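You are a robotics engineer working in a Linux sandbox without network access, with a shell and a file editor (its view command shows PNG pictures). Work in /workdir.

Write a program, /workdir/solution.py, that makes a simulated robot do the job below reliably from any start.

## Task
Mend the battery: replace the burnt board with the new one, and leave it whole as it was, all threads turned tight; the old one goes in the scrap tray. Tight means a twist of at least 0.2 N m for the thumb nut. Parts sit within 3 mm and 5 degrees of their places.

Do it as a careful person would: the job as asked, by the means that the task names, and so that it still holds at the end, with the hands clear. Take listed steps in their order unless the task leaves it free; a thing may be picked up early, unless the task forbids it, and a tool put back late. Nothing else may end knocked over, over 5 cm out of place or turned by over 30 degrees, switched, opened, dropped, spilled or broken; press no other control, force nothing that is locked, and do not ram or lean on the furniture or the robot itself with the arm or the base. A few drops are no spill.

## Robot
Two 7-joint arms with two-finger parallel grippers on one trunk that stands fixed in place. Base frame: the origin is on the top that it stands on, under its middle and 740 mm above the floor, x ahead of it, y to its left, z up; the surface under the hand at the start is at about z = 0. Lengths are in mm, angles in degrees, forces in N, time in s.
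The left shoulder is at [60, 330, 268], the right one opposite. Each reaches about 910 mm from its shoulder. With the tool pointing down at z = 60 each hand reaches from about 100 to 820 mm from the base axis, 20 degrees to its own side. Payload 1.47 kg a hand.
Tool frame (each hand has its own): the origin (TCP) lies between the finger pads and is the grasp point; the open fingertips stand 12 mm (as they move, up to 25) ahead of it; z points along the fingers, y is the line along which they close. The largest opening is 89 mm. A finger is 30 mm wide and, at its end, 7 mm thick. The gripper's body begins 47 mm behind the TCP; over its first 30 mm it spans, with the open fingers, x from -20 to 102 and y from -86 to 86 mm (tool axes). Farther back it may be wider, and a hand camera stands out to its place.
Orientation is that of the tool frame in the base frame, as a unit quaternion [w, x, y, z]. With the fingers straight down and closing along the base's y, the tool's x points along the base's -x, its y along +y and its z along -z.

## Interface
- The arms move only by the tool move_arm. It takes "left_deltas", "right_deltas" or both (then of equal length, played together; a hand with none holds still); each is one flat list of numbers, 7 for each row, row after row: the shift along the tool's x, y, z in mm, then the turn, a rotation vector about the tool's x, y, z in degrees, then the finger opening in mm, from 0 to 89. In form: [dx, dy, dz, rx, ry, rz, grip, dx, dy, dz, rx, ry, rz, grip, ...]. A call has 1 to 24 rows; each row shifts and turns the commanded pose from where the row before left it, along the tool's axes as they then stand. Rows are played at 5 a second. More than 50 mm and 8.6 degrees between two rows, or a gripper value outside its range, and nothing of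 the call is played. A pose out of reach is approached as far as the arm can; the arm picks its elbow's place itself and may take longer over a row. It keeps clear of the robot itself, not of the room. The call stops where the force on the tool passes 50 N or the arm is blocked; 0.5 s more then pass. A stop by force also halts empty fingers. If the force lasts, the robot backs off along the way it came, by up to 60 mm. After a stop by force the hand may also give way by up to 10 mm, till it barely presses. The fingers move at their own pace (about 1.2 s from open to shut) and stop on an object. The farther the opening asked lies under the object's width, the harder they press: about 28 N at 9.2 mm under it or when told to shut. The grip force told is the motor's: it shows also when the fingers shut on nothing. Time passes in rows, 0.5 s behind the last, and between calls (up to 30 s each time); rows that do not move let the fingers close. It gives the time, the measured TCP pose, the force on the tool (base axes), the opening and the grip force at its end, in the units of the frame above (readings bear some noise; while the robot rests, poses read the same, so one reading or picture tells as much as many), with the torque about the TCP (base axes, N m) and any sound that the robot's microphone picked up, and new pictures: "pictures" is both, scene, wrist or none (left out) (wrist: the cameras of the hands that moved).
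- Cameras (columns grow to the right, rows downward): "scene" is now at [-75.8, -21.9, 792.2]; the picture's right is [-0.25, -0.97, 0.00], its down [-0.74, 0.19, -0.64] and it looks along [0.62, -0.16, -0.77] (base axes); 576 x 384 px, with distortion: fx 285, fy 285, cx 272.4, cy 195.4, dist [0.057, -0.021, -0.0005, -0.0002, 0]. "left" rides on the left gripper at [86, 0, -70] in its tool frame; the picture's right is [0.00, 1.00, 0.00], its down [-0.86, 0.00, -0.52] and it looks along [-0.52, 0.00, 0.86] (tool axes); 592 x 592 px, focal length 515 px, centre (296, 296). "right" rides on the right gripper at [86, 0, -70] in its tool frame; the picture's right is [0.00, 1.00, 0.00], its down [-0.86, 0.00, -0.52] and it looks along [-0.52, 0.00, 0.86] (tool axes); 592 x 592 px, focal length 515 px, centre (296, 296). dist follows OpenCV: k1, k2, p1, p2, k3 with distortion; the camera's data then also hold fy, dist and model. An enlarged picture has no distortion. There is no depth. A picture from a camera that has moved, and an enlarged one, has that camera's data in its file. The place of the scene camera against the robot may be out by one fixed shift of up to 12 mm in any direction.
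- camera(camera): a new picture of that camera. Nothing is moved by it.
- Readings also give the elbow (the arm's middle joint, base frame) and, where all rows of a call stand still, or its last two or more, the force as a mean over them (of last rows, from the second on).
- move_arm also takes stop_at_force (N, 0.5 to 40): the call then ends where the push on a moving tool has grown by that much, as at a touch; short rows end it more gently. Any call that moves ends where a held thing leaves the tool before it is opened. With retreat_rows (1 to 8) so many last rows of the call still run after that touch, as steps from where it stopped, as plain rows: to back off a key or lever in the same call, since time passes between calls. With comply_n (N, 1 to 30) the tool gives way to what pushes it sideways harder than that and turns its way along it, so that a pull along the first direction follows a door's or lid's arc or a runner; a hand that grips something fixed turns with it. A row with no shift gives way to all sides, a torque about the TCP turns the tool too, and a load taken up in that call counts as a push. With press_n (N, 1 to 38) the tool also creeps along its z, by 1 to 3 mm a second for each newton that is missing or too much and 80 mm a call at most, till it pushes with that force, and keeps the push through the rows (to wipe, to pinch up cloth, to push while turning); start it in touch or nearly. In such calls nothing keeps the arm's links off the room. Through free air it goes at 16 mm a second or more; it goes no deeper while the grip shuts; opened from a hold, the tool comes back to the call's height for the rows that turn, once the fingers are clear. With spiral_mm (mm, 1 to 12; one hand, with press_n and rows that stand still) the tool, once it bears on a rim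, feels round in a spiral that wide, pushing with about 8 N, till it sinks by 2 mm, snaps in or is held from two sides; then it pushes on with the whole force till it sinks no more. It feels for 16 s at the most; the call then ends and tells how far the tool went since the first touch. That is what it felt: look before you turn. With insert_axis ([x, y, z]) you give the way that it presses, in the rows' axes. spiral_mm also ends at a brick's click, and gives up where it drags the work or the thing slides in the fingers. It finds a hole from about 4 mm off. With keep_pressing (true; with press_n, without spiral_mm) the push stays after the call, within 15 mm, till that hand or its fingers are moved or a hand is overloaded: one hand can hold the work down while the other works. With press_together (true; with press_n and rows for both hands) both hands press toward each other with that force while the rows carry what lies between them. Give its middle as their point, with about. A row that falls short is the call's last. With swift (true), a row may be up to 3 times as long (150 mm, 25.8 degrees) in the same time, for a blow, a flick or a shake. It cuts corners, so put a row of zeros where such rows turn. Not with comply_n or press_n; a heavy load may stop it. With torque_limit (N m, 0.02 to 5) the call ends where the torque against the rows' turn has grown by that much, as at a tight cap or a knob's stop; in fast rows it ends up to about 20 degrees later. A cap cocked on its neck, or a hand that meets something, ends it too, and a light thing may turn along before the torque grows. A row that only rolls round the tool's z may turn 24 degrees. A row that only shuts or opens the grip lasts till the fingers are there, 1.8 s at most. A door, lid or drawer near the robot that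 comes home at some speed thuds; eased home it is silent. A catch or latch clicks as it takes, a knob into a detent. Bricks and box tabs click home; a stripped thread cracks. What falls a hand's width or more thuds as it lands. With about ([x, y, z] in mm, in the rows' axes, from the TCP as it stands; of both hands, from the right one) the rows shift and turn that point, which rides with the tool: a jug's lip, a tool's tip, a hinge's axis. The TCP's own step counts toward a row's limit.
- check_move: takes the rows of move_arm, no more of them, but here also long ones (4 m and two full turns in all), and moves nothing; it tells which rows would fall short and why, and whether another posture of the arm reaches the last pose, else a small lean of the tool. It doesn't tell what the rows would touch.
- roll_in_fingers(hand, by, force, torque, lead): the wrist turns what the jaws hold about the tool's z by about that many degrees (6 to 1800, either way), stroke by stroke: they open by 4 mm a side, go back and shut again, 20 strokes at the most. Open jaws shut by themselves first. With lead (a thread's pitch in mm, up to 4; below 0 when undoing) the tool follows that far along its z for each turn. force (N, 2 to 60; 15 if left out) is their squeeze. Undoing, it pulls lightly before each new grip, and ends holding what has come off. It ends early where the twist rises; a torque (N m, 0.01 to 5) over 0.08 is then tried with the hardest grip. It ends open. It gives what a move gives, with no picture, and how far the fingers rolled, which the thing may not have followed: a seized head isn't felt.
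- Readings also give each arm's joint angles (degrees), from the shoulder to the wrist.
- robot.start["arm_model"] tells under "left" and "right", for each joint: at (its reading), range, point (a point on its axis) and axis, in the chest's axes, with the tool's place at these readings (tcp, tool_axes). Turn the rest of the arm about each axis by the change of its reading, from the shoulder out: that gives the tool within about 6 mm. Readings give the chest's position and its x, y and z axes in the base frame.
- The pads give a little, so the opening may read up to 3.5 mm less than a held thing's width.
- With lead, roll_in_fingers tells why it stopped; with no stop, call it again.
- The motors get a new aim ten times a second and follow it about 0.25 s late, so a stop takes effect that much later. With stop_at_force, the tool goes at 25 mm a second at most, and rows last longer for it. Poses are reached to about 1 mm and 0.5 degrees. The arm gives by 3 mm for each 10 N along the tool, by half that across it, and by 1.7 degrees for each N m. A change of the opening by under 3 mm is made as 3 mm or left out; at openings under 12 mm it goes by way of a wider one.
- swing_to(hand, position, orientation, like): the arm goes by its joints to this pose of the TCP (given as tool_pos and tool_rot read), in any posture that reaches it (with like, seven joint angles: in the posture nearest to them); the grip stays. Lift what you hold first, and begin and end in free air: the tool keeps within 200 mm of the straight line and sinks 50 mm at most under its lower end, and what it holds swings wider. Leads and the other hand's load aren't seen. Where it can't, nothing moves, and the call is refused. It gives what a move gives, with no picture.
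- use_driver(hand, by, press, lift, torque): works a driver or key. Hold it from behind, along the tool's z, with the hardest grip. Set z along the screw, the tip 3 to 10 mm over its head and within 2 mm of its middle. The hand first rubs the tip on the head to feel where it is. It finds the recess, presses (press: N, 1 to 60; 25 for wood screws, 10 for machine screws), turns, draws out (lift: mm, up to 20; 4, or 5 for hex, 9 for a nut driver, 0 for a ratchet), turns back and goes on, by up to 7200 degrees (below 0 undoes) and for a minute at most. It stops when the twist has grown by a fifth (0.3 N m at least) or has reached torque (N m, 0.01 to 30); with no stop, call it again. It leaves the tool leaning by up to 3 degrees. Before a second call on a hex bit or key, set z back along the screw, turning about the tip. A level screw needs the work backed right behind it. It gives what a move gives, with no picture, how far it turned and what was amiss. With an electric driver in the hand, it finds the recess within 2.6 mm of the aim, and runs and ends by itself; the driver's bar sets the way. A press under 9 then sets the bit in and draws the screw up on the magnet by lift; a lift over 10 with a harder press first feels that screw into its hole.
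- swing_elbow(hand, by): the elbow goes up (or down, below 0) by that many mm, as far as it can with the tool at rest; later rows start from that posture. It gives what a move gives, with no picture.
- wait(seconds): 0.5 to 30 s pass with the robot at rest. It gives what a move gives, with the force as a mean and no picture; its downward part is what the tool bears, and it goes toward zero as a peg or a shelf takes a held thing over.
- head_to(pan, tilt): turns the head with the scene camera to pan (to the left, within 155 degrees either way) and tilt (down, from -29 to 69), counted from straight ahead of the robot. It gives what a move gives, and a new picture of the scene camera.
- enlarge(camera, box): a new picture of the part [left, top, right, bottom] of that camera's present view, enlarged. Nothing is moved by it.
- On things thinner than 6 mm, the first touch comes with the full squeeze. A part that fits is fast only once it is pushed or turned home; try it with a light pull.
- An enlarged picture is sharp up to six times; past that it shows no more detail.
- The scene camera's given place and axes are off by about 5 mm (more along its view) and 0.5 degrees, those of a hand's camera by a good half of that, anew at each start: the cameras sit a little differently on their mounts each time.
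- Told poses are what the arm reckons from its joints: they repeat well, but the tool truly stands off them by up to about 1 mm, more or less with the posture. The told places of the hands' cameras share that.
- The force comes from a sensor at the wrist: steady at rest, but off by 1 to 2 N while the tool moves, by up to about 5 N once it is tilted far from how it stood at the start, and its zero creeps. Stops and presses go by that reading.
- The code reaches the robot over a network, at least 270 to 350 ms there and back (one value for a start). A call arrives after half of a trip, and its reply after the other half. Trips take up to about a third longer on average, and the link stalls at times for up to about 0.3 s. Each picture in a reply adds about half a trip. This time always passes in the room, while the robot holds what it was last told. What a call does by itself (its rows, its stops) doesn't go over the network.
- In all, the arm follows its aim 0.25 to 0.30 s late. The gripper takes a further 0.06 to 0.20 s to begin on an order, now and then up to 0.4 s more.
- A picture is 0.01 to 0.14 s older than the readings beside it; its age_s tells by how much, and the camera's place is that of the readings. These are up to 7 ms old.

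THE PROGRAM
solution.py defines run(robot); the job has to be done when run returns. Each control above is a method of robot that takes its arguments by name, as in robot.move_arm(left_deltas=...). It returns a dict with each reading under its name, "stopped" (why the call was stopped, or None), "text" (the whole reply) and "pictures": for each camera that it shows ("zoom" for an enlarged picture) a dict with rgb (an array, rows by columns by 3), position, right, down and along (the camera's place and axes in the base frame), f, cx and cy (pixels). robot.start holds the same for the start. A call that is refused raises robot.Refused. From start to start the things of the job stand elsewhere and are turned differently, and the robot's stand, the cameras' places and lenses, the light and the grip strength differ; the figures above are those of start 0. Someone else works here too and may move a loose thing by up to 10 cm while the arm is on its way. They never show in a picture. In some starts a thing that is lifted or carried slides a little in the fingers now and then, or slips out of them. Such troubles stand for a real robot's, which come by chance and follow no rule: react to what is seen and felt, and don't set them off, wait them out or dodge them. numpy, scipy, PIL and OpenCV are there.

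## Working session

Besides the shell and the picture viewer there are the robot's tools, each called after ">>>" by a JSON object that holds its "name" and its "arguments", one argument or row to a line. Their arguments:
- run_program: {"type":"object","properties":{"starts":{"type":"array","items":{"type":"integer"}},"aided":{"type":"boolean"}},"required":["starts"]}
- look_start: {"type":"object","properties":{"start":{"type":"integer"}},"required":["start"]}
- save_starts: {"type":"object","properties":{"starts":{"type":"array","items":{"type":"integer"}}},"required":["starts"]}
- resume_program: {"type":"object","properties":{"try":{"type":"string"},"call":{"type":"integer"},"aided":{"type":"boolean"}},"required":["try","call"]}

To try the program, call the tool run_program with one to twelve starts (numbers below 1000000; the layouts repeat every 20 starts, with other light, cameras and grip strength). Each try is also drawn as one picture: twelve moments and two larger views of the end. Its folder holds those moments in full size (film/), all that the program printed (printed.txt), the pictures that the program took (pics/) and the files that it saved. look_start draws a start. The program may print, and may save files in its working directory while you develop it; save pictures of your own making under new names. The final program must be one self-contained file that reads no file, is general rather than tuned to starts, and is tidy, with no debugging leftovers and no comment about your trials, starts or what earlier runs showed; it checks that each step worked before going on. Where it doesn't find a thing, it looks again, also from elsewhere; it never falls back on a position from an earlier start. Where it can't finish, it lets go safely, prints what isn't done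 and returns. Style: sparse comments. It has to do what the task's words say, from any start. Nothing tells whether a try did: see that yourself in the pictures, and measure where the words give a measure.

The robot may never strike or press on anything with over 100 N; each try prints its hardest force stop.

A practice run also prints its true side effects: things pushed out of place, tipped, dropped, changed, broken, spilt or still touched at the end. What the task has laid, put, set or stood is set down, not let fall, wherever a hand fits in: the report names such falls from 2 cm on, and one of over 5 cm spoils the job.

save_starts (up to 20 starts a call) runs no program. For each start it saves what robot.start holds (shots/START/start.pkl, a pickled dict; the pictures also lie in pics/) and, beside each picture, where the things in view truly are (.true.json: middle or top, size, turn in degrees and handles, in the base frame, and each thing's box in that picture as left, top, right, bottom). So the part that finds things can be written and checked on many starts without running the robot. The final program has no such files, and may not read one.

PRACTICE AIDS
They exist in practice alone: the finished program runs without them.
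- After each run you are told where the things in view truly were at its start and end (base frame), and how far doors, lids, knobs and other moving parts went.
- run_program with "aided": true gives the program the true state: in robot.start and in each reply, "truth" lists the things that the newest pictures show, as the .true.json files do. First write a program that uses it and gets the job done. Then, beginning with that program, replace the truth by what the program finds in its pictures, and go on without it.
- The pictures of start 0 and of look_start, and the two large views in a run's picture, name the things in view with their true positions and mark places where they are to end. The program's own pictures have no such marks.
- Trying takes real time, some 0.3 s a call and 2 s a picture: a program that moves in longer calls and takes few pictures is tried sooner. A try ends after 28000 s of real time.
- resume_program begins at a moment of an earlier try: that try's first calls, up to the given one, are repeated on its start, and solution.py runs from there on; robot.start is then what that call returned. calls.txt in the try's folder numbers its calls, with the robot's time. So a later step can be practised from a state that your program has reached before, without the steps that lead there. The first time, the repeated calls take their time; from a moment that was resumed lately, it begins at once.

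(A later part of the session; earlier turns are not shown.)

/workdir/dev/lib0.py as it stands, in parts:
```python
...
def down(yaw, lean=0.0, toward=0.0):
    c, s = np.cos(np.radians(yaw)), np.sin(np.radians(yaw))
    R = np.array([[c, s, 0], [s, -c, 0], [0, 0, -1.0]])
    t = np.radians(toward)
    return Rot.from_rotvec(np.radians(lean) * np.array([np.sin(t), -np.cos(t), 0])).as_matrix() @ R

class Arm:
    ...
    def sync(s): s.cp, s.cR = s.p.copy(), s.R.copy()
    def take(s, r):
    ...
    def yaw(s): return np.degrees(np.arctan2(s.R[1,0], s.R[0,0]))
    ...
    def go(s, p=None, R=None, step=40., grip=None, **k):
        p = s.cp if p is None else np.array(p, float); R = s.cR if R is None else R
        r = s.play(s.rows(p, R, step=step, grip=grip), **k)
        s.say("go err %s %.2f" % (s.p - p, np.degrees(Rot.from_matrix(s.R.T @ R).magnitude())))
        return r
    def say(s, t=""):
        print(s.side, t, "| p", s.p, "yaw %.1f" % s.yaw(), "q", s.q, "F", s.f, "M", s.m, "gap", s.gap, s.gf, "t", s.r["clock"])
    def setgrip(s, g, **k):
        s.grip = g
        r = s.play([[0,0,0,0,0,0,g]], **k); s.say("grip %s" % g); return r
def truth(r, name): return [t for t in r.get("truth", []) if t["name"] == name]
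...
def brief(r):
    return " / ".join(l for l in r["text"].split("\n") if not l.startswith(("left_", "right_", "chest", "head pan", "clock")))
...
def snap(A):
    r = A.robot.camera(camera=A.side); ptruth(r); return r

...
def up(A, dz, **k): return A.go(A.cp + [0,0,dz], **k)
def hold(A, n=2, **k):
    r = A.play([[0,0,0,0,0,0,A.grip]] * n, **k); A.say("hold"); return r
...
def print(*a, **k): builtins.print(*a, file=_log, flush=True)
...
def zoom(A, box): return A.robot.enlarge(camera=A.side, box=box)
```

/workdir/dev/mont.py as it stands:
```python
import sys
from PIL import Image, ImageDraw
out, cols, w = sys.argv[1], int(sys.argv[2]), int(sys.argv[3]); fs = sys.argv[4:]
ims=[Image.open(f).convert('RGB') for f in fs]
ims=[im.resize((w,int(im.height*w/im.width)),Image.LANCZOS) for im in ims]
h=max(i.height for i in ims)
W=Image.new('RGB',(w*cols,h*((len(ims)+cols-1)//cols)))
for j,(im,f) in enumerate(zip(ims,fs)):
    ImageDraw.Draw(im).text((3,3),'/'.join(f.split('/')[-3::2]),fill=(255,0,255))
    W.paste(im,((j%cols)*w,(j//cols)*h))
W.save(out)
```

```bash
cd /workdir; ls runs/007_start3; sed -E 's/ q \[[^]]*\]//; s/\(.new board[^)]*\), //; s/\(.thumb nut[^)]*\),? ?//g' runs/007_start3/log.txt | cut -c1-220; python3 dev/mont.py tmp/a.png 4 440 $(ls runs/007_start3/pics/*.png | grep -v 000_ | grep -v left | grep -v scene| tail -16)
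```

```text
calls.txt
film
film.png
log.txt
pics
printed.txt
solution.py
right go err [-0.5  0.2 -0.2] 0.23 | p [259.5 -69.8 114.8] yaw 89.8 F [ 0.  -0.6  0. ] M [ 0.1  -0.01  0.01] gap 30.2 0.2 t 415.1
   T [('service h', [260.0, -70.0, 79.0], -90.0, 0, [68.0, 89.0]), ]
right go err [ 0.5  0.  -0.1] 0.23 | p [260.5 -70.   98.9] yaw 89.8 F [-0.1 -0.5  0.5] M [ 0.08 -0.03  0.  ] gap 30.2 0.0 t 417.0
   T [('service h', [260.0, -70.0, 79.0], -90.0, 0, [68.0, 89.0]), ]
right grip 0 | p [260.4 -69.9  99.1] yaw 89.8 F [ 0.  -0.7  0.3] M [ 0.11 -0.02  0.01] gap 11.9 28.3 t 419.1
right hold | p [260.3 -70.   99.1] yaw 89.7 F [ 0.  -0.5  0.4] M [ 0.1  -0.03  0.  ] gap 11.9 28.1 t 420.4
   T [('service h', [260.0, -70.0, 79.0], -90.0, 0, [68.0, 89.0]), ]
right go err [-0.1  0.3  0. ] 0.20 | p [259.9 -69.7 102. ] yaw 89.8 F [-0.2 -0.7 -0.4] M [ 0.11 -0.05  0.01] gap 11.9 27.7 t 421.9
right hold | p [260.  -69.7 101.9] yaw 89.8 F [-0.2 -0.7 -0.3] M [ 0.11 -0.05  0.01] gap 11.9 28.0 t 423.2
right go err [-0.5  0.2  0.4] 0.34 | p [259.5 -69.8 117.4] yaw 89.7 F [-0.2 -0.5 -0.5] M [ 0.07 -0.04  0.  ] gap 11.9 28.4 t 424.6
right hold | p [259.6 -69.8 117.2] yaw 89.8 F [ 0.  -0.6 -0.5] M [ 0.08 -0.01  0.  ] gap 11.9 27.7 t 425.9
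   T [('service h', [260.0, -70.0, 97.0], -90.0, 0, [86.0, 107.0]), ]
right go err [-0.5 -0.5  0.1] 0.23 | p [259.5 -70.5 177.1] yaw 89.8 F [ 0.3 -0.3 -0.2] M [0.04 0.04 0.  ] gap 11.9 27.4 t 427.6
   T [('service h', [260.0, -71.0, 157.0], -90.0, 0, [146.0, 167.0]), ('burnt boa', [260.0, -70.0, 58.0], -90.0, 0, [50.0, 66.0])]
right go err [ 0.3  0.3 -1.4] 0.20 | p [375.3 -69.7 148.6] yaw 89.8 F [-0.2 -0.6 -0.4] M [ 0.09 -0.04  0.  ] gap 11.9 27.6 t 429.6
   T [('service h', [375.0, -70.0, 129.0], -90.0, 0, [118.0, 139.0]), ('burnt boa', [260.0, -70.0, 58.0], -90.0, 0, [50.0, 66.0])]
right go err [-0.5  0.4 -0.8] 0.23 | p [374.5 -69.6  49.2] yaw 89.8 F [-0.5 -0.6 -0.5] M [ 0.08 -0.09  0.01] gap 11.9 27.8 t 431.5
   >> right joints allow a turn about the tool's z of: [210.0, -170.0] / stopped in row 1 (right hand): the force on the tool changed by as much as was asked; the commanded pose now lies on the row's line, as far along a
right go err [ 0.2  1.  11. ] 0.36 | p [375.2 -69.   31. ] yaw 89.7 F [-0.4 -0.6  0.5] M [ 0.12 -0.07  0.01] gap 11.9 27.6 t 433.5
   T [('service h', [375.0, -70.0, 11.0], -90.0, 0, [0.0, 21.0]), ]
right grip 30 | p [375.1 -69.9  30.8] yaw 89.7 F [ 0.  -0.2  0.2] M [ 0.03 -0.01  0.01] gap 29.9 0.0 t 435.7
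right go err [-0.7 -0.6  0.6] 0.28 | p [374.5 -69.6 181.6] yaw 89.8 F [ 0.2 -0.4  0. ] M [0.05 0.01 0.01] gap 29.9 0.1 t 437.3
   T [('service h', [375.0, -70.0, 11.0], -90.0, 0, [0.0, 21.0]), ('burnt boa', [260.0, -70.0, 58.0], -90.0, 0, [50.0, 66.0])]
right go err [-0.7 -1.6  0.5] 0.47 | p [259.3 -71.6 200.5] yaw 90.1 F [-0.1 -0.5  0.3] M [ 0.08 -0.01  0.01] gap 29.9 0.0 t 439.3
   T [('service h', [375.0, -70.0, 11.0], -90.0, 0, [0.0, 21.0]), ('burnt boa', [260.0, -70.0, 58.0], -90.0, 0, [50.0, 66.0])]
right go err [-1.  -1.4  0.3] 0.42 | p [259.  -71.4 130.3] yaw 90.1 F [ 0.3 -0.7  0.4] M [0.09 0.03 0.01] gap 60.1 0.1 t 441.0
   T [('service h', [375.0, -70.0, 11.0], -90.0, 0, [0.0, 21.0]), ('burnt boa', [260.0, -70.0, 58.0], -90.0, 0, [50.0, 66.0])]
right go err [-0.1 -0.7  0.5] 0.00 | p [259.9 -70.7 130.5] yaw 0.0 F [-0.4 -0.2  0.2] M [ 0.04 -0.08  0.01] gap 60.1 0.0 t 445.8
   T [('service h', [375.0, -70.0, 11.0], -90.0, 0, [0.0, 21.0]), ('burnt boa', [260.0, -70.0, 58.0], -90.0, 0, [50.0, 66.0])]
right go err [-0.3 -1.1  0.1] 0.36 | p [259.7 -71.1 130.1] yaw -89.7 F [ 0.  -0.6  0. ] M [0.09 0.   0.  ] gap 60.1 0.0 t 449.5
   T [('service h', [375.0, -70.0, 11.0], -90.0, 0, [0.0, 21.0]), ('burnt boa', [260.0, -70.0, 58.0], -90.0, 0, [50.0, 66.0])]
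```

View /workdir/tmp/a.png

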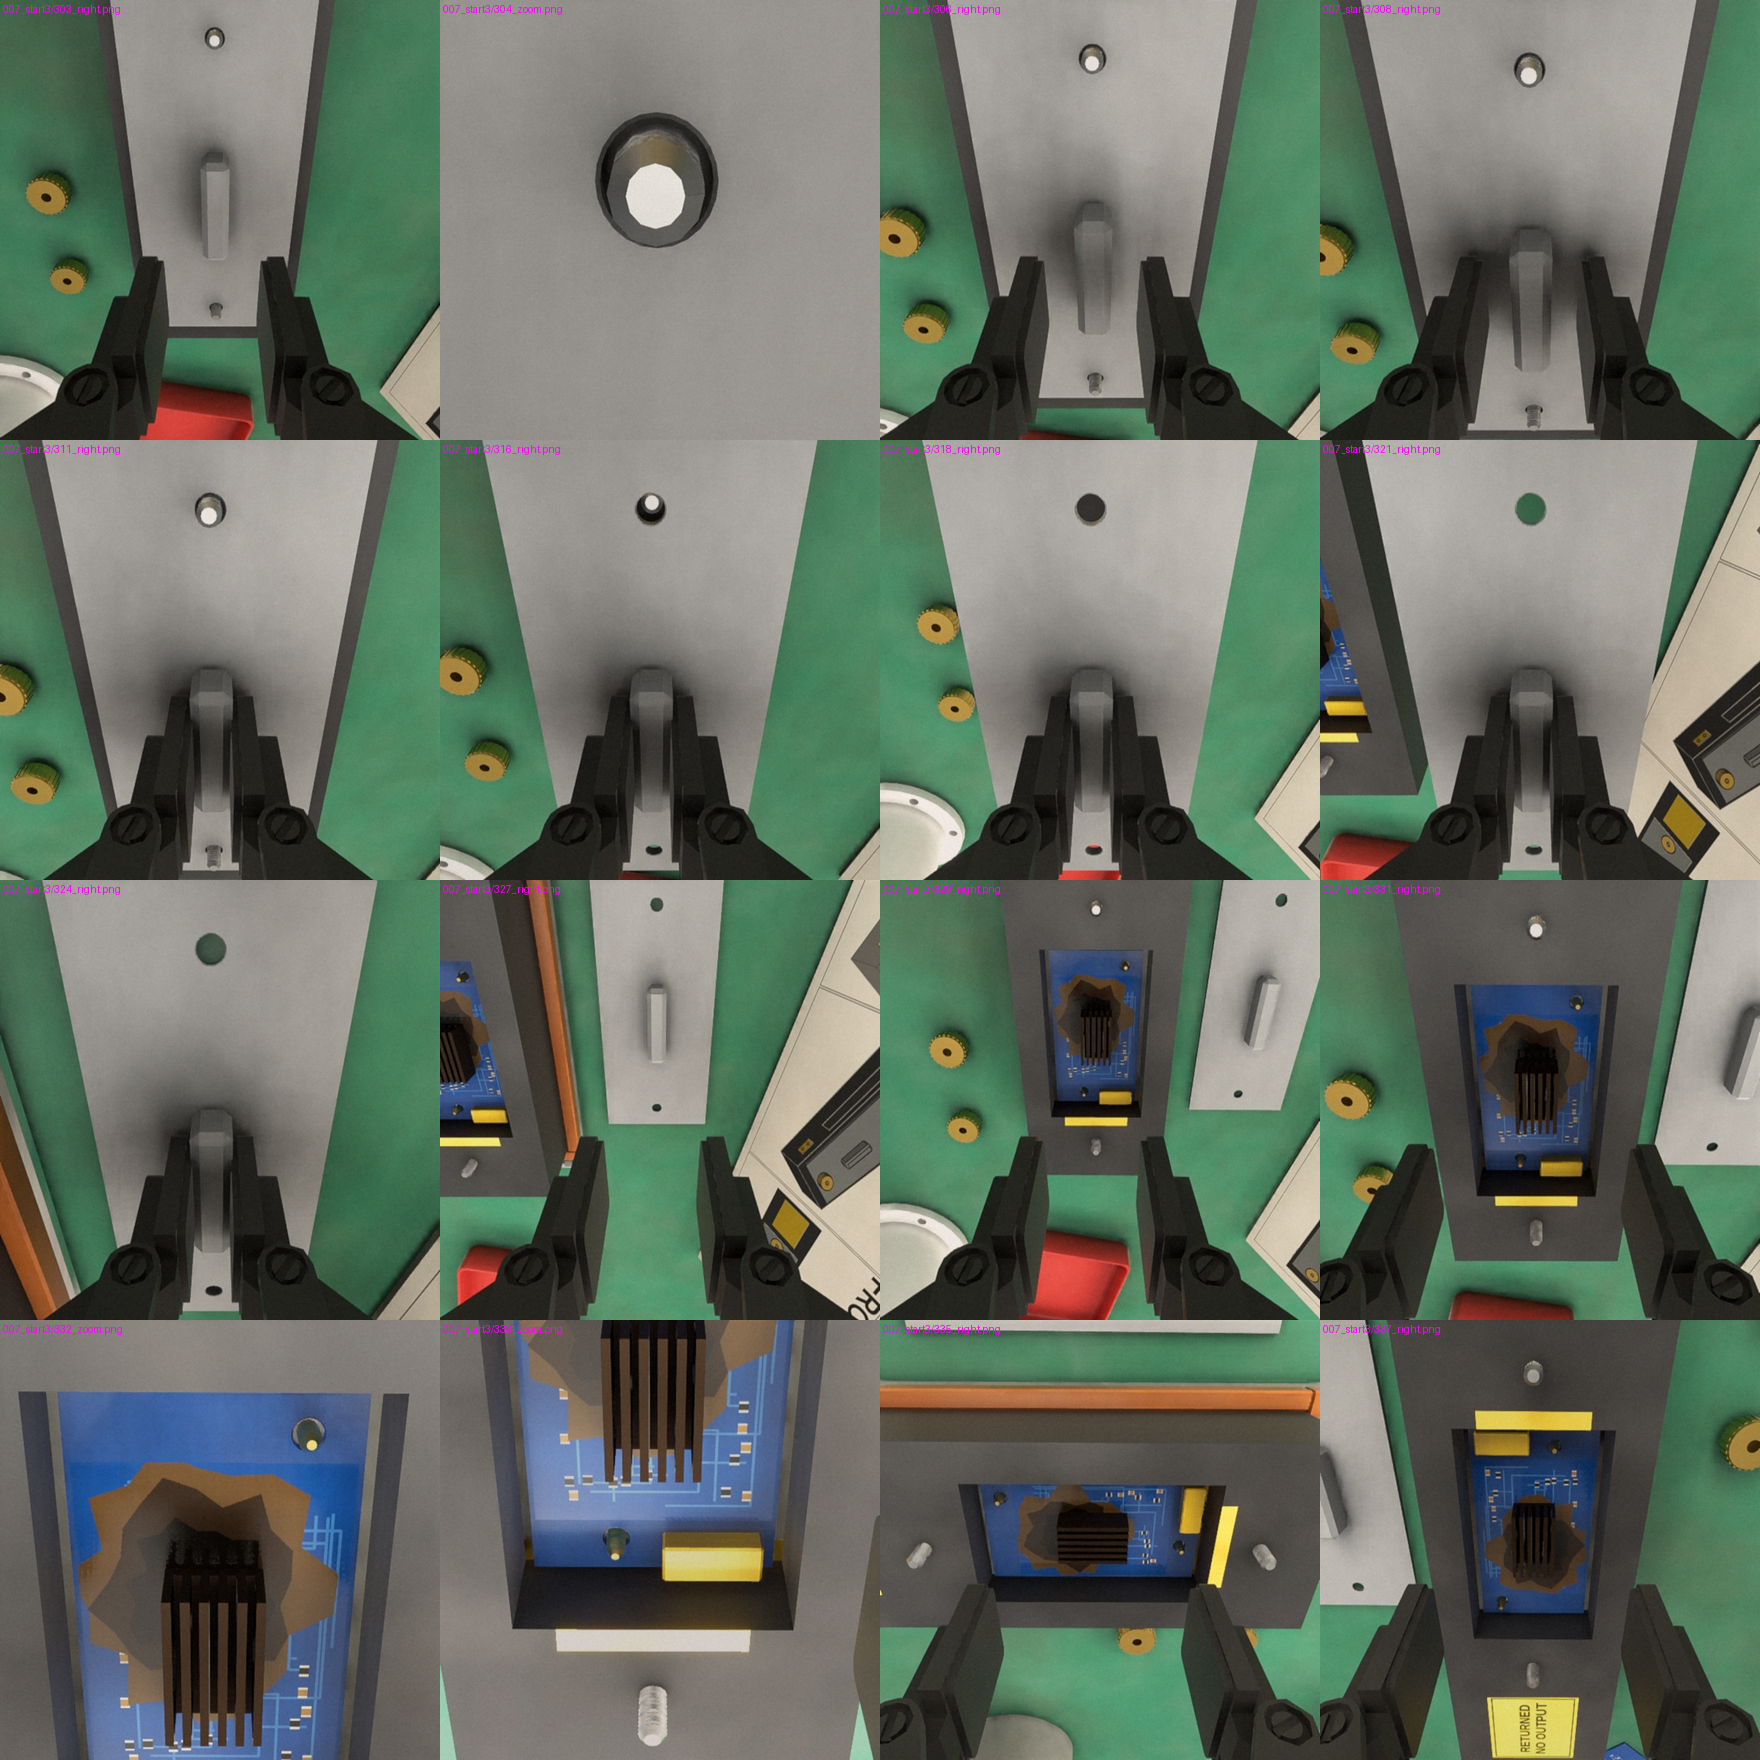

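```bash
cd /workdir; cat > dev/p5.py <<'EOF'

def run(robot):
    L, R = Arm(robot, "left"), Arm(robot, "right")
    R.go([260, -70, 130], down(0), grip=32); R.go([260, -70, 110], down(90)); hold(R); R.sync(); R.go([260, -70, 100], down(90))
    R.go([260, -70, 70], stop_at_force=6); snap(R)
    R.go([260, -70, 79]); R.setgrip(8); hold(R); snap(R)
    for i in range(4): up(R, 2); hold(R)
    snap(R)
    up(R, 30, step=8); snap(R)
    up(R, 60); snap(R)
    R.go([223, -388, 180], down(76)); snap(R)
    R.go([223, -388, 50]); R.go([223, -388, 20], stop_at_force=5); snap(R)
    R.setgrip(32); up(R, 150); snap(R)
    R.go([260, -70, 130], down(90), grip=60); snap(R)
    zoom(R, [170, 100, 420, 350]); zoom(R, [170, 250, 420, 500])
    R.go([260, -70, 130], down(0)); snap(R)
    R.go([260, -70, 130], down(-90)); snap(R)
    R.go([340, -330, 380], down(0))
    L.go([340, 330, 380], down(90)); L.go([300, 250, 300], down(42))
    L.go([197, 228, 120], down(42), grip=60); snap(L)
    L.go([197, 228, 70], down(42)); snap(L)
    zoom(L, [170, 100, 420, 350]); zoom(L, [170, 250, 420, 500])
EOF
cat dev/lib0.py dev/p5.py > solution.py; tail -1 runs/007_start3/calls.txt
```

```text
293 449.8 s camera
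```

>>> {"name": "resume_program", "arguments": {
  "try": "007_start3",
  "call": 293,
  "aided": true
}}

```text
start 3: the program ran to its end; ended at 514 s after 48 calls; force stops 3, the hardest at 51 N; side effects: none; picture: runs/008_start3/film.png
truly, at the start (base frame, mm): new board middle [197.0, 228.0, 8.0], turned 42.0 degrees; service hatch middle [260.0, -70.0, 79.0], turned -90.0 degrees; thumb nut middle [260.0, 0.0, 79.0], turned -90.0 degrees; thumb nut middle [260.0, -140.0, 79.0], turned -90.0 degrees; scrap top [223.0, -388.0, 4.0], turned -104.0 degrees; leaflet middle [554.0, -131.0, 133.0], turned -102.0 degrees; scooter pack middle [260.0, -40.0, 44.0], turned -90.0 degrees; scrap tray middle [223.0, -388.0, 15.0], turned -104.0 degrees
truly, at the end (base frame, mm): new board middle [197.0, 228.0, 8.0], turned 42.0 degrees; service hatch middle [227.0, -390.0, 41.0], turned -104.0 degrees; thumb nut middle [150.0, -100.0, 8.0], turned 0.0 degrees; thumb nut middle [149.0, -170.0, 8.0], turned 0.0 degrees; burnt board middle [260.0, -70.0, 58.0], turned -90.0 degrees; scrap top [223.0, -388.0, 4.0], turned -104.0 degrees; scooter pack middle [260.0, -40.0, 44.0], turned -90.0 degrees; scrap tray middle [223.0, -388.0, 15.0], turned -104.0 degrees; leaflet middle [554.0, -131.0, 133.0], turned -102.0 degrees
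```

```bash
cd /workdir; sed -E 's/\(.new board[^)]*\), //; s/\(.thumb nut[^)]*\),? ?//g' runs/008_start3/log.txt | cut -c1-260 | head -24; python3 dev/mont.py tmp/a.png 4 400 $(ls runs/008_start3/pics/*.png | grep -v 000_ | grep -v scene| tail -8)
```

```text
   >> right joints allow a turn about the tool's z of: [110.0, -280.0] / stops so far: 1, the hardest at 50 N
right go err [-0.3  0.  -0.3] 0.43 | p [259.7 -70.  129.7] yaw 0.2 q [103.9 -29.6 -51.7 152.1 -29.8  51.5  75.6] F [-0.2  0.  -0.1] M [ 0.   -0.04  0.02] gap 32.0 0.2 t 452.1
   >> right joints allow a turn about the tool's z of: [200.0, -190.0] / stops so far: 1, the hardest at 50 N
right go err [-0.2  0.3 -0.2] 0.36 | p [259.8 -69.7 109.8] yaw 90.3 q [119.9 -40.1 -68.2 151.8 -46.3  56.   -2.5] F [ 0.2 -0.7  0.2] M [0.09 0.02 0.01] gap 32.0 0.1 t 455.4
   >> right joints allow a turn about the tool's z of: [200.0, -190.0] / stops so far: 1, the hardest at 50 N
right hold | p [259.7 -69.6 109.9] yaw 90.1 q [119.9 -40.  -68.2 151.8 -46.2  56.   -2.3] F [ 0.2 -0.4  0.1] M [0.05 0.02 0.01] gap 32.0 0.1 t 456.7
   >> right joints allow a turn about the tool's z of: [200.0, -190.0] / stops so far: 1, the hardest at 50 N
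right go err [-0.5 -0.3  0.2] 0.23 | p [259.5 -70.3 100.2] yaw 90.2 q [121.2 -39.6 -70.6 152.3 -47.8  54.5  -1.6] F [-0.1 -0.3  0.4] M [ 0.04 -0.02  0.  ] gap 32.0 0.1 t 457.7
   >> right joints allow a turn about the tool's z of: [200.0, -190.0] / stops so far: 1, the hardest at 50 N / stopped in row 1 (right hand): the force on the tool changed by as much as was asked; the commanded pose now lies on the row's line, as far along as
right go err [ 0.2  0.3 26.9] 0.23 | p [260.2 -69.7  96.9] yaw 90.2 q [121.7 -38.8 -71.5 152.3 -47.9  53.4  -1.7] F [-0.1 -1.5  2.6] M [0.12 0.02 0.02] gap 32.0 0.1 t 459.1
   T [('service h', [259.0, -69.0, 78.0], -90.0, 0, [68.0, 89.0]), ]
   >> right joints allow a turn about the tool's z of: [200.0, -190.0] / stops so far: 2, the hardest at 51 N / stopped in row 1 (right hand): the force on the tool passed its limit at 51 N (the readings are from after the stop); the commanded pose is now the 
right go err [ 1.5  0.4 18. ] 0.41 | p [261.5 -69.6  97. ] yaw 90.2 q [121.7 -38.3 -71.7 151.9 -46.8  53.3  -2.7] F [-0.2 -1.5  4.5] M [ 0.08 -0.07 -0.03] gap 26.6 0.0 t 460.9
   >> right joints allow a turn about the tool's z of: [200.0, -190.0] / stops so far: 2, the hardest at 51 N
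right grip 8 | p [261.2 -68.9  97.1] yaw 90.2 q [121.5 -38.3 -71.5 152.1 -47.   53.   -2.7] F [-2.8  1.   4.3] M [ 0.06 -0.13 -0.08] gap 11.9 17.3 t 463.3
   >> right joints allow a turn about the tool's z of: [200.0, -190.0] / stops so far: 2, the hardest at 51 N
right hold | p [261.2 -68.9  97.1] yaw 90.2 q [121.5 -38.3 -71.6 152.1 -47.   53.   -2.7] F [-2.7  1.   4.5] M [ 0.06 -0.12 -0.08] gap 11.9 17.0 t 464.6
   T [('service h', [261.0, -70.0, 78.0], -90.0, 0, [68.0, 89.0]), ]
   >> right joints allow a turn about the tool's z of: [200.0, -190.0] / stops so far: 2, the hardest at 51 N
right go err [-0.8 -0.3 -1.7] 0.34 | p [260.7 -69.9  97.3] yaw 90.2 q [121.3 -38.6 -71.4 152.2 -46.8  53.3  -3. ] F [-0.1 -0.2 -0.7] M [ 0.03 -0.03  0.  ] gap 11.9 17.3 t 466.1
   >> right joints allow a turn about the tool's z of: [200.0, -190.0] / stops so far: 2, the hardest at 51 N
right hold | p [260.9 -69.8  97.7] yaw 90.2 q [121.3 -38.6 -71.4 152.1 -46.7  53.3  -3. ] F [-0.3 -0.3 -0.5] M [ 0.05 -0.04  0.  ] gap 11.9 16.6 t 467.3
   >> right joints allow a turn about the tool's z of: [200.0, -190.0] / stops so far: 2, the hardest at 51 N
right go err [-0.6 -0.1 -1.4] 0.34 | p [260.9 -69.7  99.6] yaw 90.2 q [121.  -38.8 -70.9 152.  -46.6  53.7  -3.1] F [ 0.1 -0.2 -0.5] M [0.03 0.   0.01] gap 11.9 16.8 t 468.4
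```

View /workdir/tmp/a.png

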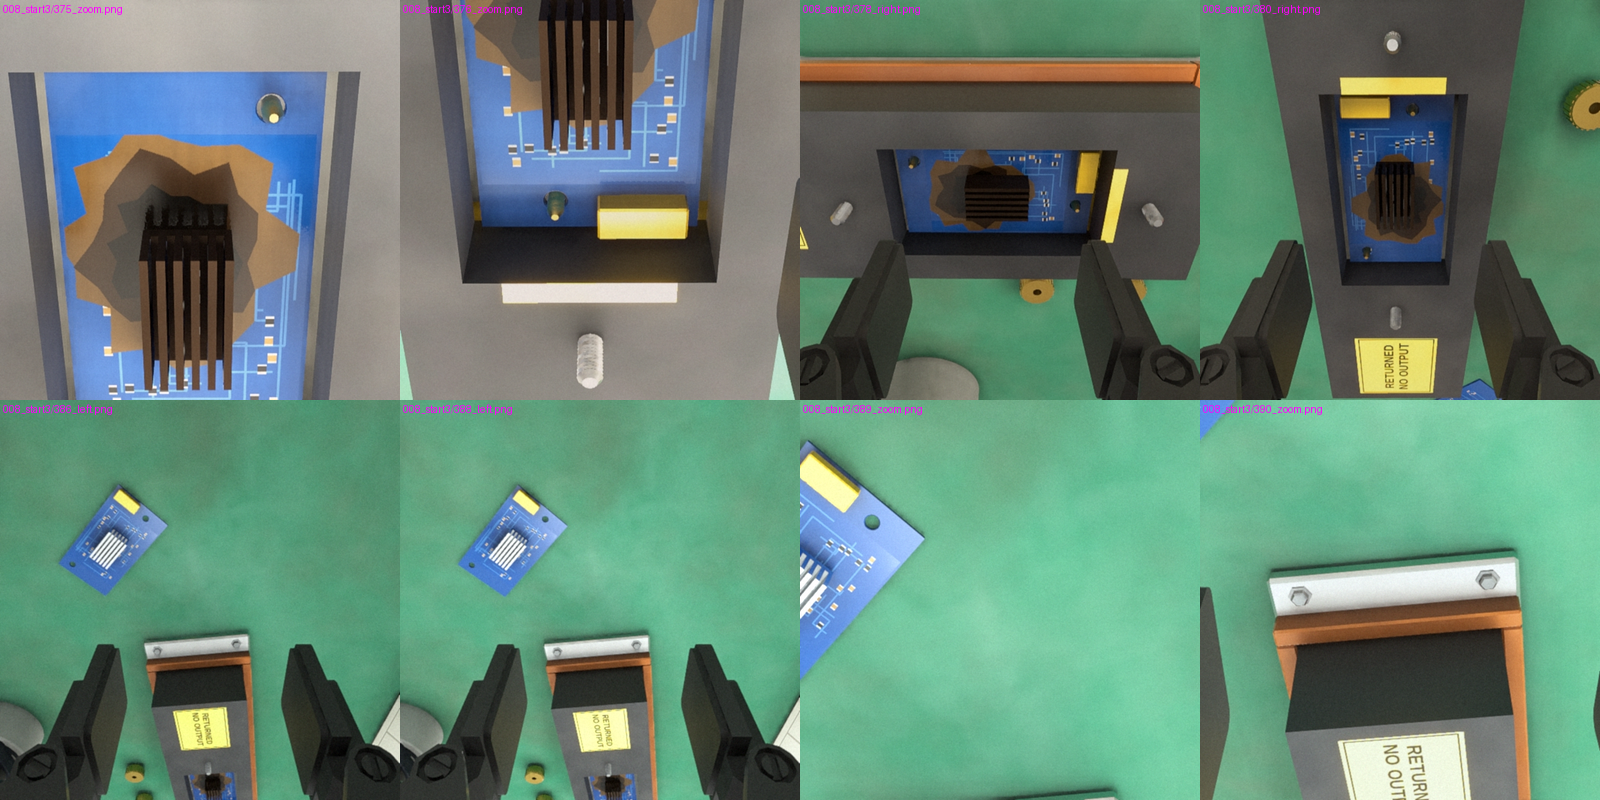

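```bash
cd /workdir; sed -n '255,296p' runs/008_start3/calls.txt | paste - - - -; echo; sed -n '255,296p' runs/007_start3/calls.txt | paste - - - -; cat runs/008_start3/printed.txt | head; sed -E 's/\(.new board[^)]*\), //; s/\(.thumb nut[^)]*\),? ?//g; s/.*joints allow[^/]*\///' runs/008_start3/log.txt | cut -c1-330 | tail -16;  python3 dev/mont.py tmp/a.png 4 400 $(ls runs/008_start3/pics/*.png | grep -v 000_ | head -4) runs/008_start3/film/0[0-3]*.png
```

```text
255 407.0 s camera	256 408.6 s move_arm	257 410.2 s move_arm	258 410.6 s camera
259 412.8 s move_arm	260 413.1 s camera	261 413.6 s enlarge	262 415.1 s move_arm
263 415.4 s camera	264 417.0 s move_arm	265 417.3 s camera	266 419.1 s move_arm
267 420.4 s move_arm	268 420.7 s camera	269 421.9 s move_arm	270 423.2 s move_arm
271 424.6 s move_arm	272 425.9 s move_arm	273 426.2 s camera	274 427.6 s move_arm
275 427.9 s camera	276 428.9 s move_arm	277 429.2 s camera	278 430.9 s move_arm
279 432.1 s move_arm	280 432.5 s camera	281 434.3 s move_arm	282 436.0 s move_arm
283 436.3 s camera	284 438.1 s move_arm	285 438.4 s camera	286 439.8 s move_arm
287 440.2 s camera	288 440.6 s enlarge	289 441.1 s enlarge	290 444.5 s move_arm
291 444.9 s camera	292 448.3 s move_arm	293 448.6 s camera	294 452.1 s move_arm
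295 455.4 s move_arm	296 456.7 s move_arm		

255 407.0 s camera	256 408.6 s move_arm	257 410.2 s move_arm	258 410.6 s camera
259 412.8 s move_arm	260 413.1 s camera	261 413.6 s enlarge	262 415.1 s move_arm
263 415.4 s camera	264 417.0 s move_arm	265 417.3 s camera	266 419.1 s move_arm
267 420.4 s move_arm	268 420.7 s camera	269 421.9 s move_arm	270 423.2 s move_arm
271 424.6 s move_arm	272 425.9 s move_arm	273 426.2 s camera	274 427.6 s move_arm
275 427.9 s camera	276 429.6 s move_arm	277 429.9 s camera	278 431.5 s move_arm
279 433.5 s move_arm	280 433.9 s camera	281 435.7 s move_arm	282 437.3 s move_arm
283 437.6 s camera	284 439.3 s move_arm	285 439.6 s camera	286 441.0 s move_arm
287 441.4 s camera	288 441.9 s enlarge	289 442.3 s enlarge	290 445.8 s move_arm
291 446.1 s camera	292 449.5 s move_arm	293 449.8 s camera	
   T [('service h', [227.0, -390.0, 41.0], -104.0, 0, [30.0, 51.0]), ('burnt boa', [260.0, -70.0, 58.0], -90.0, 0, [50.0, 66.0])]
 stops so far: 3, the hardest at 51 N
right go err [0.  0.1 1.5] 0.47 | p [260.  -69.9 131.5] yaw -90.4 q [ 65.1 -19.8 -12.9 153.6  -5.8  45.9 147.3] F [ 0.2 -0.4  0.3] M [0.06 0.01 0.01] gap 60.5 0.0 t 500.0
   T [('service h', [227.0, -390.0, 41.0], -104.0, 0, [30.0, 51.0]), ('burnt boa', [260.0, -70.0, 58.0], -90.0, 0, [50.0, 66.0])]
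 stops so far: 3, the hardest at 51 N
right go err [-0.1 -2.2 -0.3] 0.43 | p [ 339.9 -332.2  379.7] yaw -0.3 q [ 72.3 -57.  -36.3 121.5 -31.  106.9  40.9] F [ 0.1 -0.3  0.7] M [0.05 0.01 0.01] gap 60.5 0.0 t 503.9
 stops so far: 3, the hardest at 51 N
left go err [ 0.3 -0.4 -0.5] 0.23 | p [340.3 329.6 379.5] yaw 89.8 q [ 139.7  -94.5  -18.8  111.7  -49.1  155.  -175.2] F [ 0.1  0.3 -0.3] M [-0.04  0.01  0.02] gap 88.9 0.0 t 507.3
 stops so far: 3, the hardest at 51 N
left go err [34.3 69.  68.7] 41.68 | p [334.3 319.  368.7] yaw 83.7 q [ 144.3  -97.3  -17.2  113.8  -47.7  156.8 -175.1] F [-0.3  0.4 -0.5] M [-0.05 -0.07  0.01] gap 88.9 0.0 t 508.5
 stops so far: 3, the hardest at 51 N
left go err [83.8 19.6 98.5] 41.68 | p [280.8 247.6 218.5] yaw 83.7 q [ 131.1 -115.7  -37.1  147.1  -55.9  139.2 -175.2] F [ 0.2  0.1 -0.2] M [0.   0.01 0.  ] gap 60.1 0.1 t 510.6
   T [('service h', [227.0, -390.0, 41.0], -104.0, 0, [30.0, 51.0]), ('burnt boa', [260.0, -70.0, 58.0], -90.0, 0, [50.0, 66.0])]
 stops so far: 3, the hardest at 51 N
left go err [ 84.   19.7 147. ] 41.51 | p [281.  247.7 217. ] yaw 83.5 q [ 130.9 -116.1  -37.2  147.3  -56.2  139.3 -175.4] F [0.1 0.  0. ] M [ 0.01 -0.01  0.  ] gap 60.1 0.0 t 512.1
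   T [('service h', [227.0, -390.0, 41.0], -104.0, 0, [30.0, 51.0]), ('burnt boa', [260.0, -70.0, 58.0], -90.0, 0, [50.0, 66.0])]
```

View /workdir/tmp/a.png

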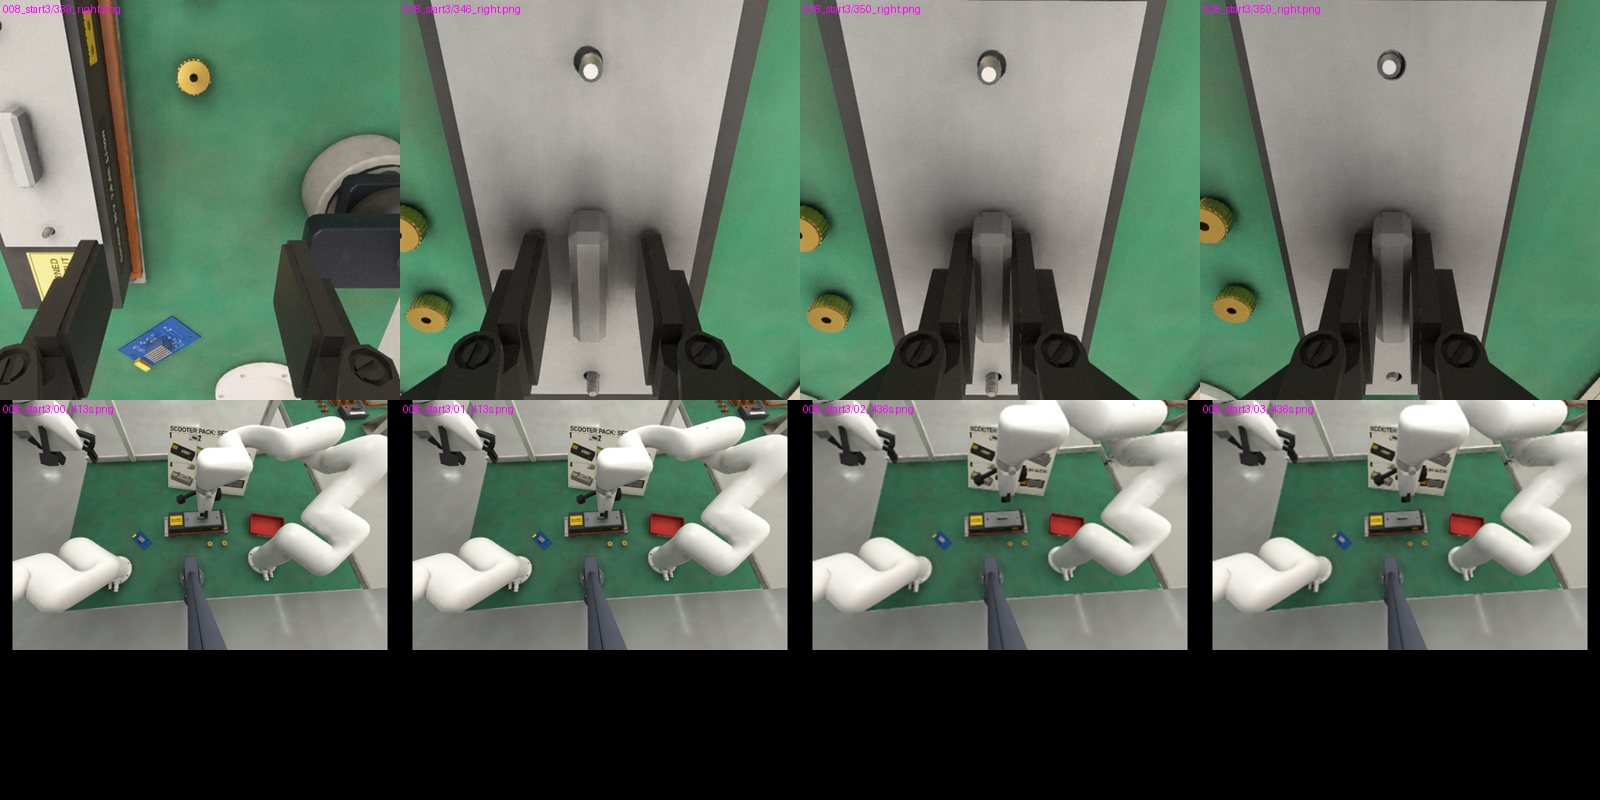

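```bash
cd /workdir
cat > dev/ortho.py <<'EOF'
import pickle, numpy as np, cv2, sys
def proj(p, X):
    d = X - p['position']; x = d@p['right']; y = d@p['down']; z = d@p['along']
    z = np.where(z>1,z,np.nan); x=x/z; y=y/z
    if 'dist' in p:
        k1,k2,p1,p2,k3 = p['dist']; r2=x*x+y*y; g=1+k1*r2+k2*r2*r2+k3*r2**3
        g=np.where(r2<2.5,g,np.nan)
        x,y = x*g+2*p1*x*y+p2*(r2+2*x*x), y*g+p1*(r2+2*y*y)+2*p2*x*y
    return p['f']*x+p['cx'], p.get('fy',p['f'])*y+p['cy']
out=[]
for i in map(int,sys.argv[1:]):
    p=pickle.load(open(f'shots/{i}/start.pkl','rb'))['pictures']['scene']
    s=3.5
    xs=np.arange(1400,-350,-s); ys=np.arange(1000,-1000,-s)
    X=np.stack([*np.meshgrid(xs,ys,indexing='ij'),np.zeros((len(xs),len(ys)))],-1)
    u,v=proj(p,X)
    im=cv2.remap(p['rgb'],np.nan_to_num(u,nan=-9).astype('f'),np.nan_to_num(v,nan=-9).astype('f'),cv2.INTER_LINEAR)
    for x in range(-200,1400,200):
        r=int((1400-x)/s); im[r,::4]=(255,255,0); cv2.putText(im,str(x),(0,r),0,.4,(255,0,255))
    for y in range(-800,1000,200):
        c=int((1000-y)/s); im[::4,c]=(255,255,0); cv2.putText(im,str(y),(c,10),0,.4,(255,0,255))
    cv2.putText(im,'S%d'%i,(5,490),0,.6,(255,0,255)); out.append(im)
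cv2.imwrite('tmp/a.png',np.vstack([np.hstack(out[j:j+3]) for j in range(0,len(out),3)])[...,::-1])
EOF
python3 dev/ortho.py 9 5 6 1 11 12
```

```text
(no output)
```

View /workdir/tmp/a.png

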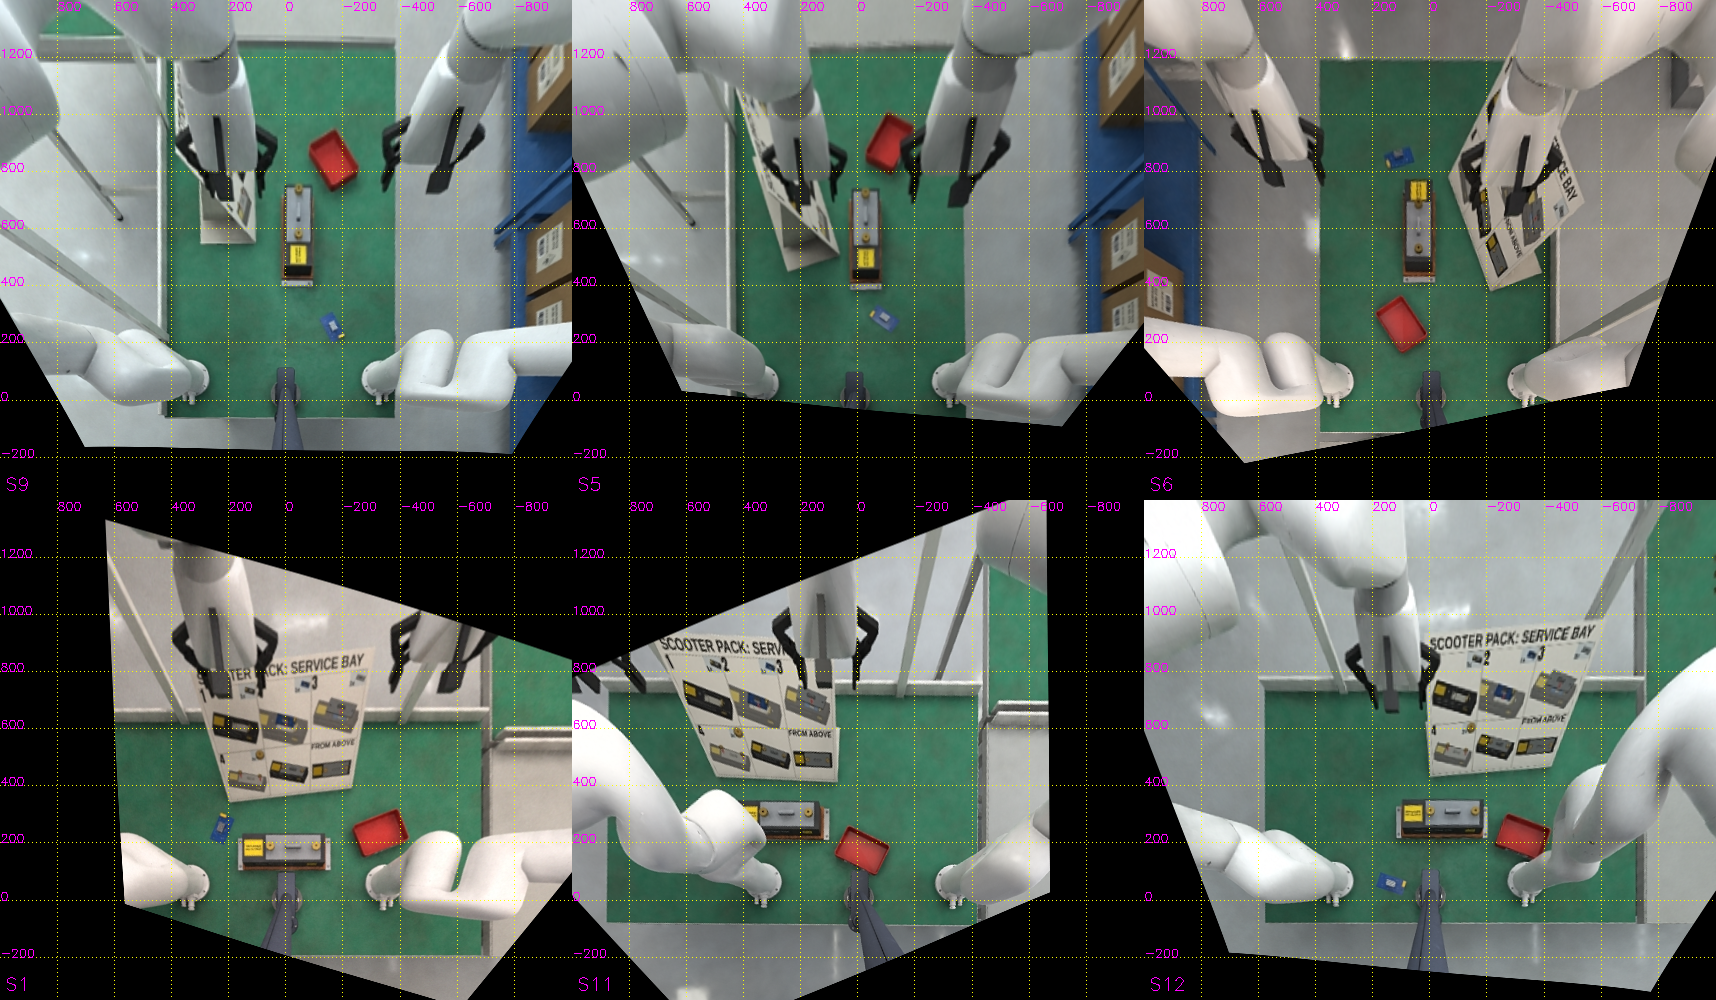

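```bash
cd /workdir
cat > dev/p6.py <<'EOF'

def wrap(a): return (a + 180) % 360 - 180
def leaned(yaw, lean): return down(yaw) @ Rot.from_rotvec([0, np.radians(lean), 0]).as_matrix()
def chk(A, tip, yaw, lean):
    base = np.array([60, 330 if A.side == "left" else -330])
    Rg = leaned(yaw, lean); p = np.array(tip, float) - 22 * Rg[:, 2]
    hov = p - 70 * Rg[:, 2]
    az = lambda q: np.degrees(np.arctan2(q[1] - base[1], q[0] - base[0]))
    w = hov - 247 * Rg[:, 2]
    r0 = wrap(A.yaw() - az(A.cp)); r1 = wrap(yaw - az(w))
    poses = []
    n = 12
    for i in range(1, n + 1):
        t = i / n
        poses.append((A.cp + t * (hov + [0, 0, 60] - A.cp), leaned(az(A.cp) + t * wrap(az(w) - az(A.cp)) + r0 + t * (r1 - r0), lean * t)))
    poses += [(hov, Rg), (p, Rg)]
    rows = []; p0, R0 = A.cp, A.cR
    for q, Rq in poses:
        rows += list(R0.T @ (q - p0)) + list(np.degrees(Rot.from_matrix(R0.T @ Rq).as_rotvec())) + [32]
        p0, R0 = q, Rq
    try: t = A.robot.check_move(**{A.side + "_deltas": [float(v) for v in rows]})["text"]
    except Exception as e: t = "EXC " + str(e)
    print(A.side, tip, yaw, lean, "rel %.0f" % r1, "->", t[:230])

def run(robot):
    L, R = Arm(robot, "left"), Arm(robot, "right")
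    nb = truth(robot.start, "new board")[0]
    if nb["centre"][0] > 300:
        for pan, tilt in ((50, 10), (50, -25), (100, 20), (0, -25), (0, 10)):
            robot.head_to(pan=pan, tilt=tilt)
        return
    r = robot.swing_to(hand="left", position=[330, 450, 380], orientation=[0, 1, 0, 0], like=[-24, -30, 0, 110, 0, 100, -24]); L.take(r); L.sync(); L.say("swing"); print(brief(r), r["left_elbow"])
    r = robot.swing_elbow(hand="right", by=200); R.take(r); R.sync(); R.say("elbow"); print(brief(r), r["right_elbow"])
    r = robot.swing_to(hand="right", position=[300, -100, 250], orientation=[0, 1, 0, 0], like=[44, -30, 0, 130, 0, 80, 44]); R.take(r); R.sync(); R.say("swing"); print(brief(r), r["right_elbow"])
    tip = nb["centre"][:2] + [5]
    for k in range(4):
        for lean in (0, 20):
            chk(R, tip, nb["yaw"] + 90 * k, lean)
    r = robot.swing_to(hand="right", position=[330, -450, 380], orientation=[0, 1, 0, 0], like=[-24, -30, 0, 110, 0, 100, -24]); R.take(r); R.sync(); R.say("swing")
    L.go([250, 120, 250], down(0))
    for k in range(4):
        for lean in (0, 20, 35):
            chk(L, tip, nb["yaw"] + 90 * k, lean)
EOF
cat dev/lib0.py dev/p6.py > solution.py
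```

```text
(no output)
```

>>> {"name": "run_program", "arguments": {
  "starts": [0,4,12],
  "aided": true
}}

```text
start 0: the program ran to its end; ended at 11 s after 5 calls; force stops 0; side effects: none; picture: runs/009_start0/film.png
truly, at the start (base frame, mm): new board middle [386.0, -210.0, 8.0], turned 16.0 degrees; service hatch middle [570.0, -40.0, 79.0], turned 0.0 degrees; thumb nut middle [500.0, -40.0, 79.0], turned 0.0 degrees; thumb nut middle [640.0, -40.0, 79.0], turned 0.0 degrees; scrap top [873.0, -109.0, 4.0], turned 27.0 degrees; scooter pack middle [540.0, -40.0, 44.0], turned 0.0 degrees; leaflet middle [661.0, 206.0, 133.0], turned -16.0 degrees
truly, at the end (base frame, mm): new board middle [386.0, -210.0, 8.0], turned 16.0 degrees; service hatch middle [570.0, -40.0, 79.0], turned 0.0 degrees; thumb nut middle [500.0, -40.0, 79.0], turned 0.0 degrees; thumb nut middle [640.0, -40.0, 79.0], turned 0.0 degrees; scrap top [873.0, -109.0, 4.0], turned 27.0 degrees; scooter pack middle [540.0, -40.0, 44.0], turned 0.0 degrees; leaflet middle [661.0, 206.0, 133.0], turned -16.0 degrees

start 4: the program ran to its end; ended at 22 s after 25 calls; force stops 0; side effects: none; picture: runs/009_start4/film.png
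truly, at the start (base frame, mm): new board middle [43.0, 207.0, 8.0], turned -151.0 degrees; service hatch middle [260.0, -20.0, 79.0], turned -90.0 degrees; thumb nut middle [260.0, 50.0, 79.0], turned -90.0 degrees; thumb nut middle [260.0, -90.0, 79.0], turned -90.0 degrees; scrap top [268.0, -262.0, 4.0], turned -79.0 degrees; leaflet middle [565.0, -12.0, 133.0], turned -78.0 degrees; scrap tray middle [268.0, -262.0, 15.0], turned -79.0 degrees; scooter pack middle [260.0, 10.0, 44.0], turned -90.0 degrees
truly, at the end (base frame, mm): new board middle [43.0, 207.0, 8.0], turned -151.0 degrees; service hatch middle [260.0, -20.0, 79.0], turned -90.0 degrees; thumb nut middle [260.0, 50.0, 79.0], turned -90.0 degrees; thumb nut middle [260.0, -90.0, 79.0], turned -90.0 degrees; scrap top [268.0, -262.0, 4.0], turned -79.0 degrees; scooter pack middle [260.0, 10.0, 44.0], turned -90.0 degrees; leaflet middle [565.0, -12.0, 133.0], turned -78.0 degrees; scrap tray middle [268.0, -262.0, 15.0], turned -79.0 degrees

start 12: the program ran to its end; ended at 22 s after 25 calls; force stops 0; side effects: none; picture: runs/009_start12/film.png
truly, at the start (base frame, mm): new board middle [49.0, 136.0, 8.0], turned -108.0 degrees; service hatch middle [260.0, -70.0, 79.0], turned -90.0 degrees; thumb nut middle [260.0, 0.0, 79.0], turned -90.0 degrees; thumb nut middle [260.0, -140.0, 79.0], turned -90.0 degrees; scrap top [204.0, -313.0, 4.0], turned -110.0 degrees; scooter pack middle [260.0, -40.0, 44.0], turned -90.0 degrees; leaflet middle [532.0, -201.0, 133.0], turned -85.0 degrees
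truly, at the end (base frame, mm): new board middle [49.0, 136.0, 8.0], turned -108.0 degrees; service hatch middle [260.0, -70.0, 79.0], turned -90.0 degrees; thumb nut middle [260.0, 0.0, 79.0], turned -90.0 degrees; thumb nut middle [260.0, -140.0, 79.0], turned -90.0 degrees; scrap top [204.0, -313.0, 4.0], turned -110.0 degrees; scooter pack middle [260.0, -40.0, 44.0], turned -90.0 degrees; scrap tray middle [204.0, -313.0, 15.0], turned -110.0 degrees; leaflet middle [532.0, -201.0, 133.0], turned -85.0 degrees
```

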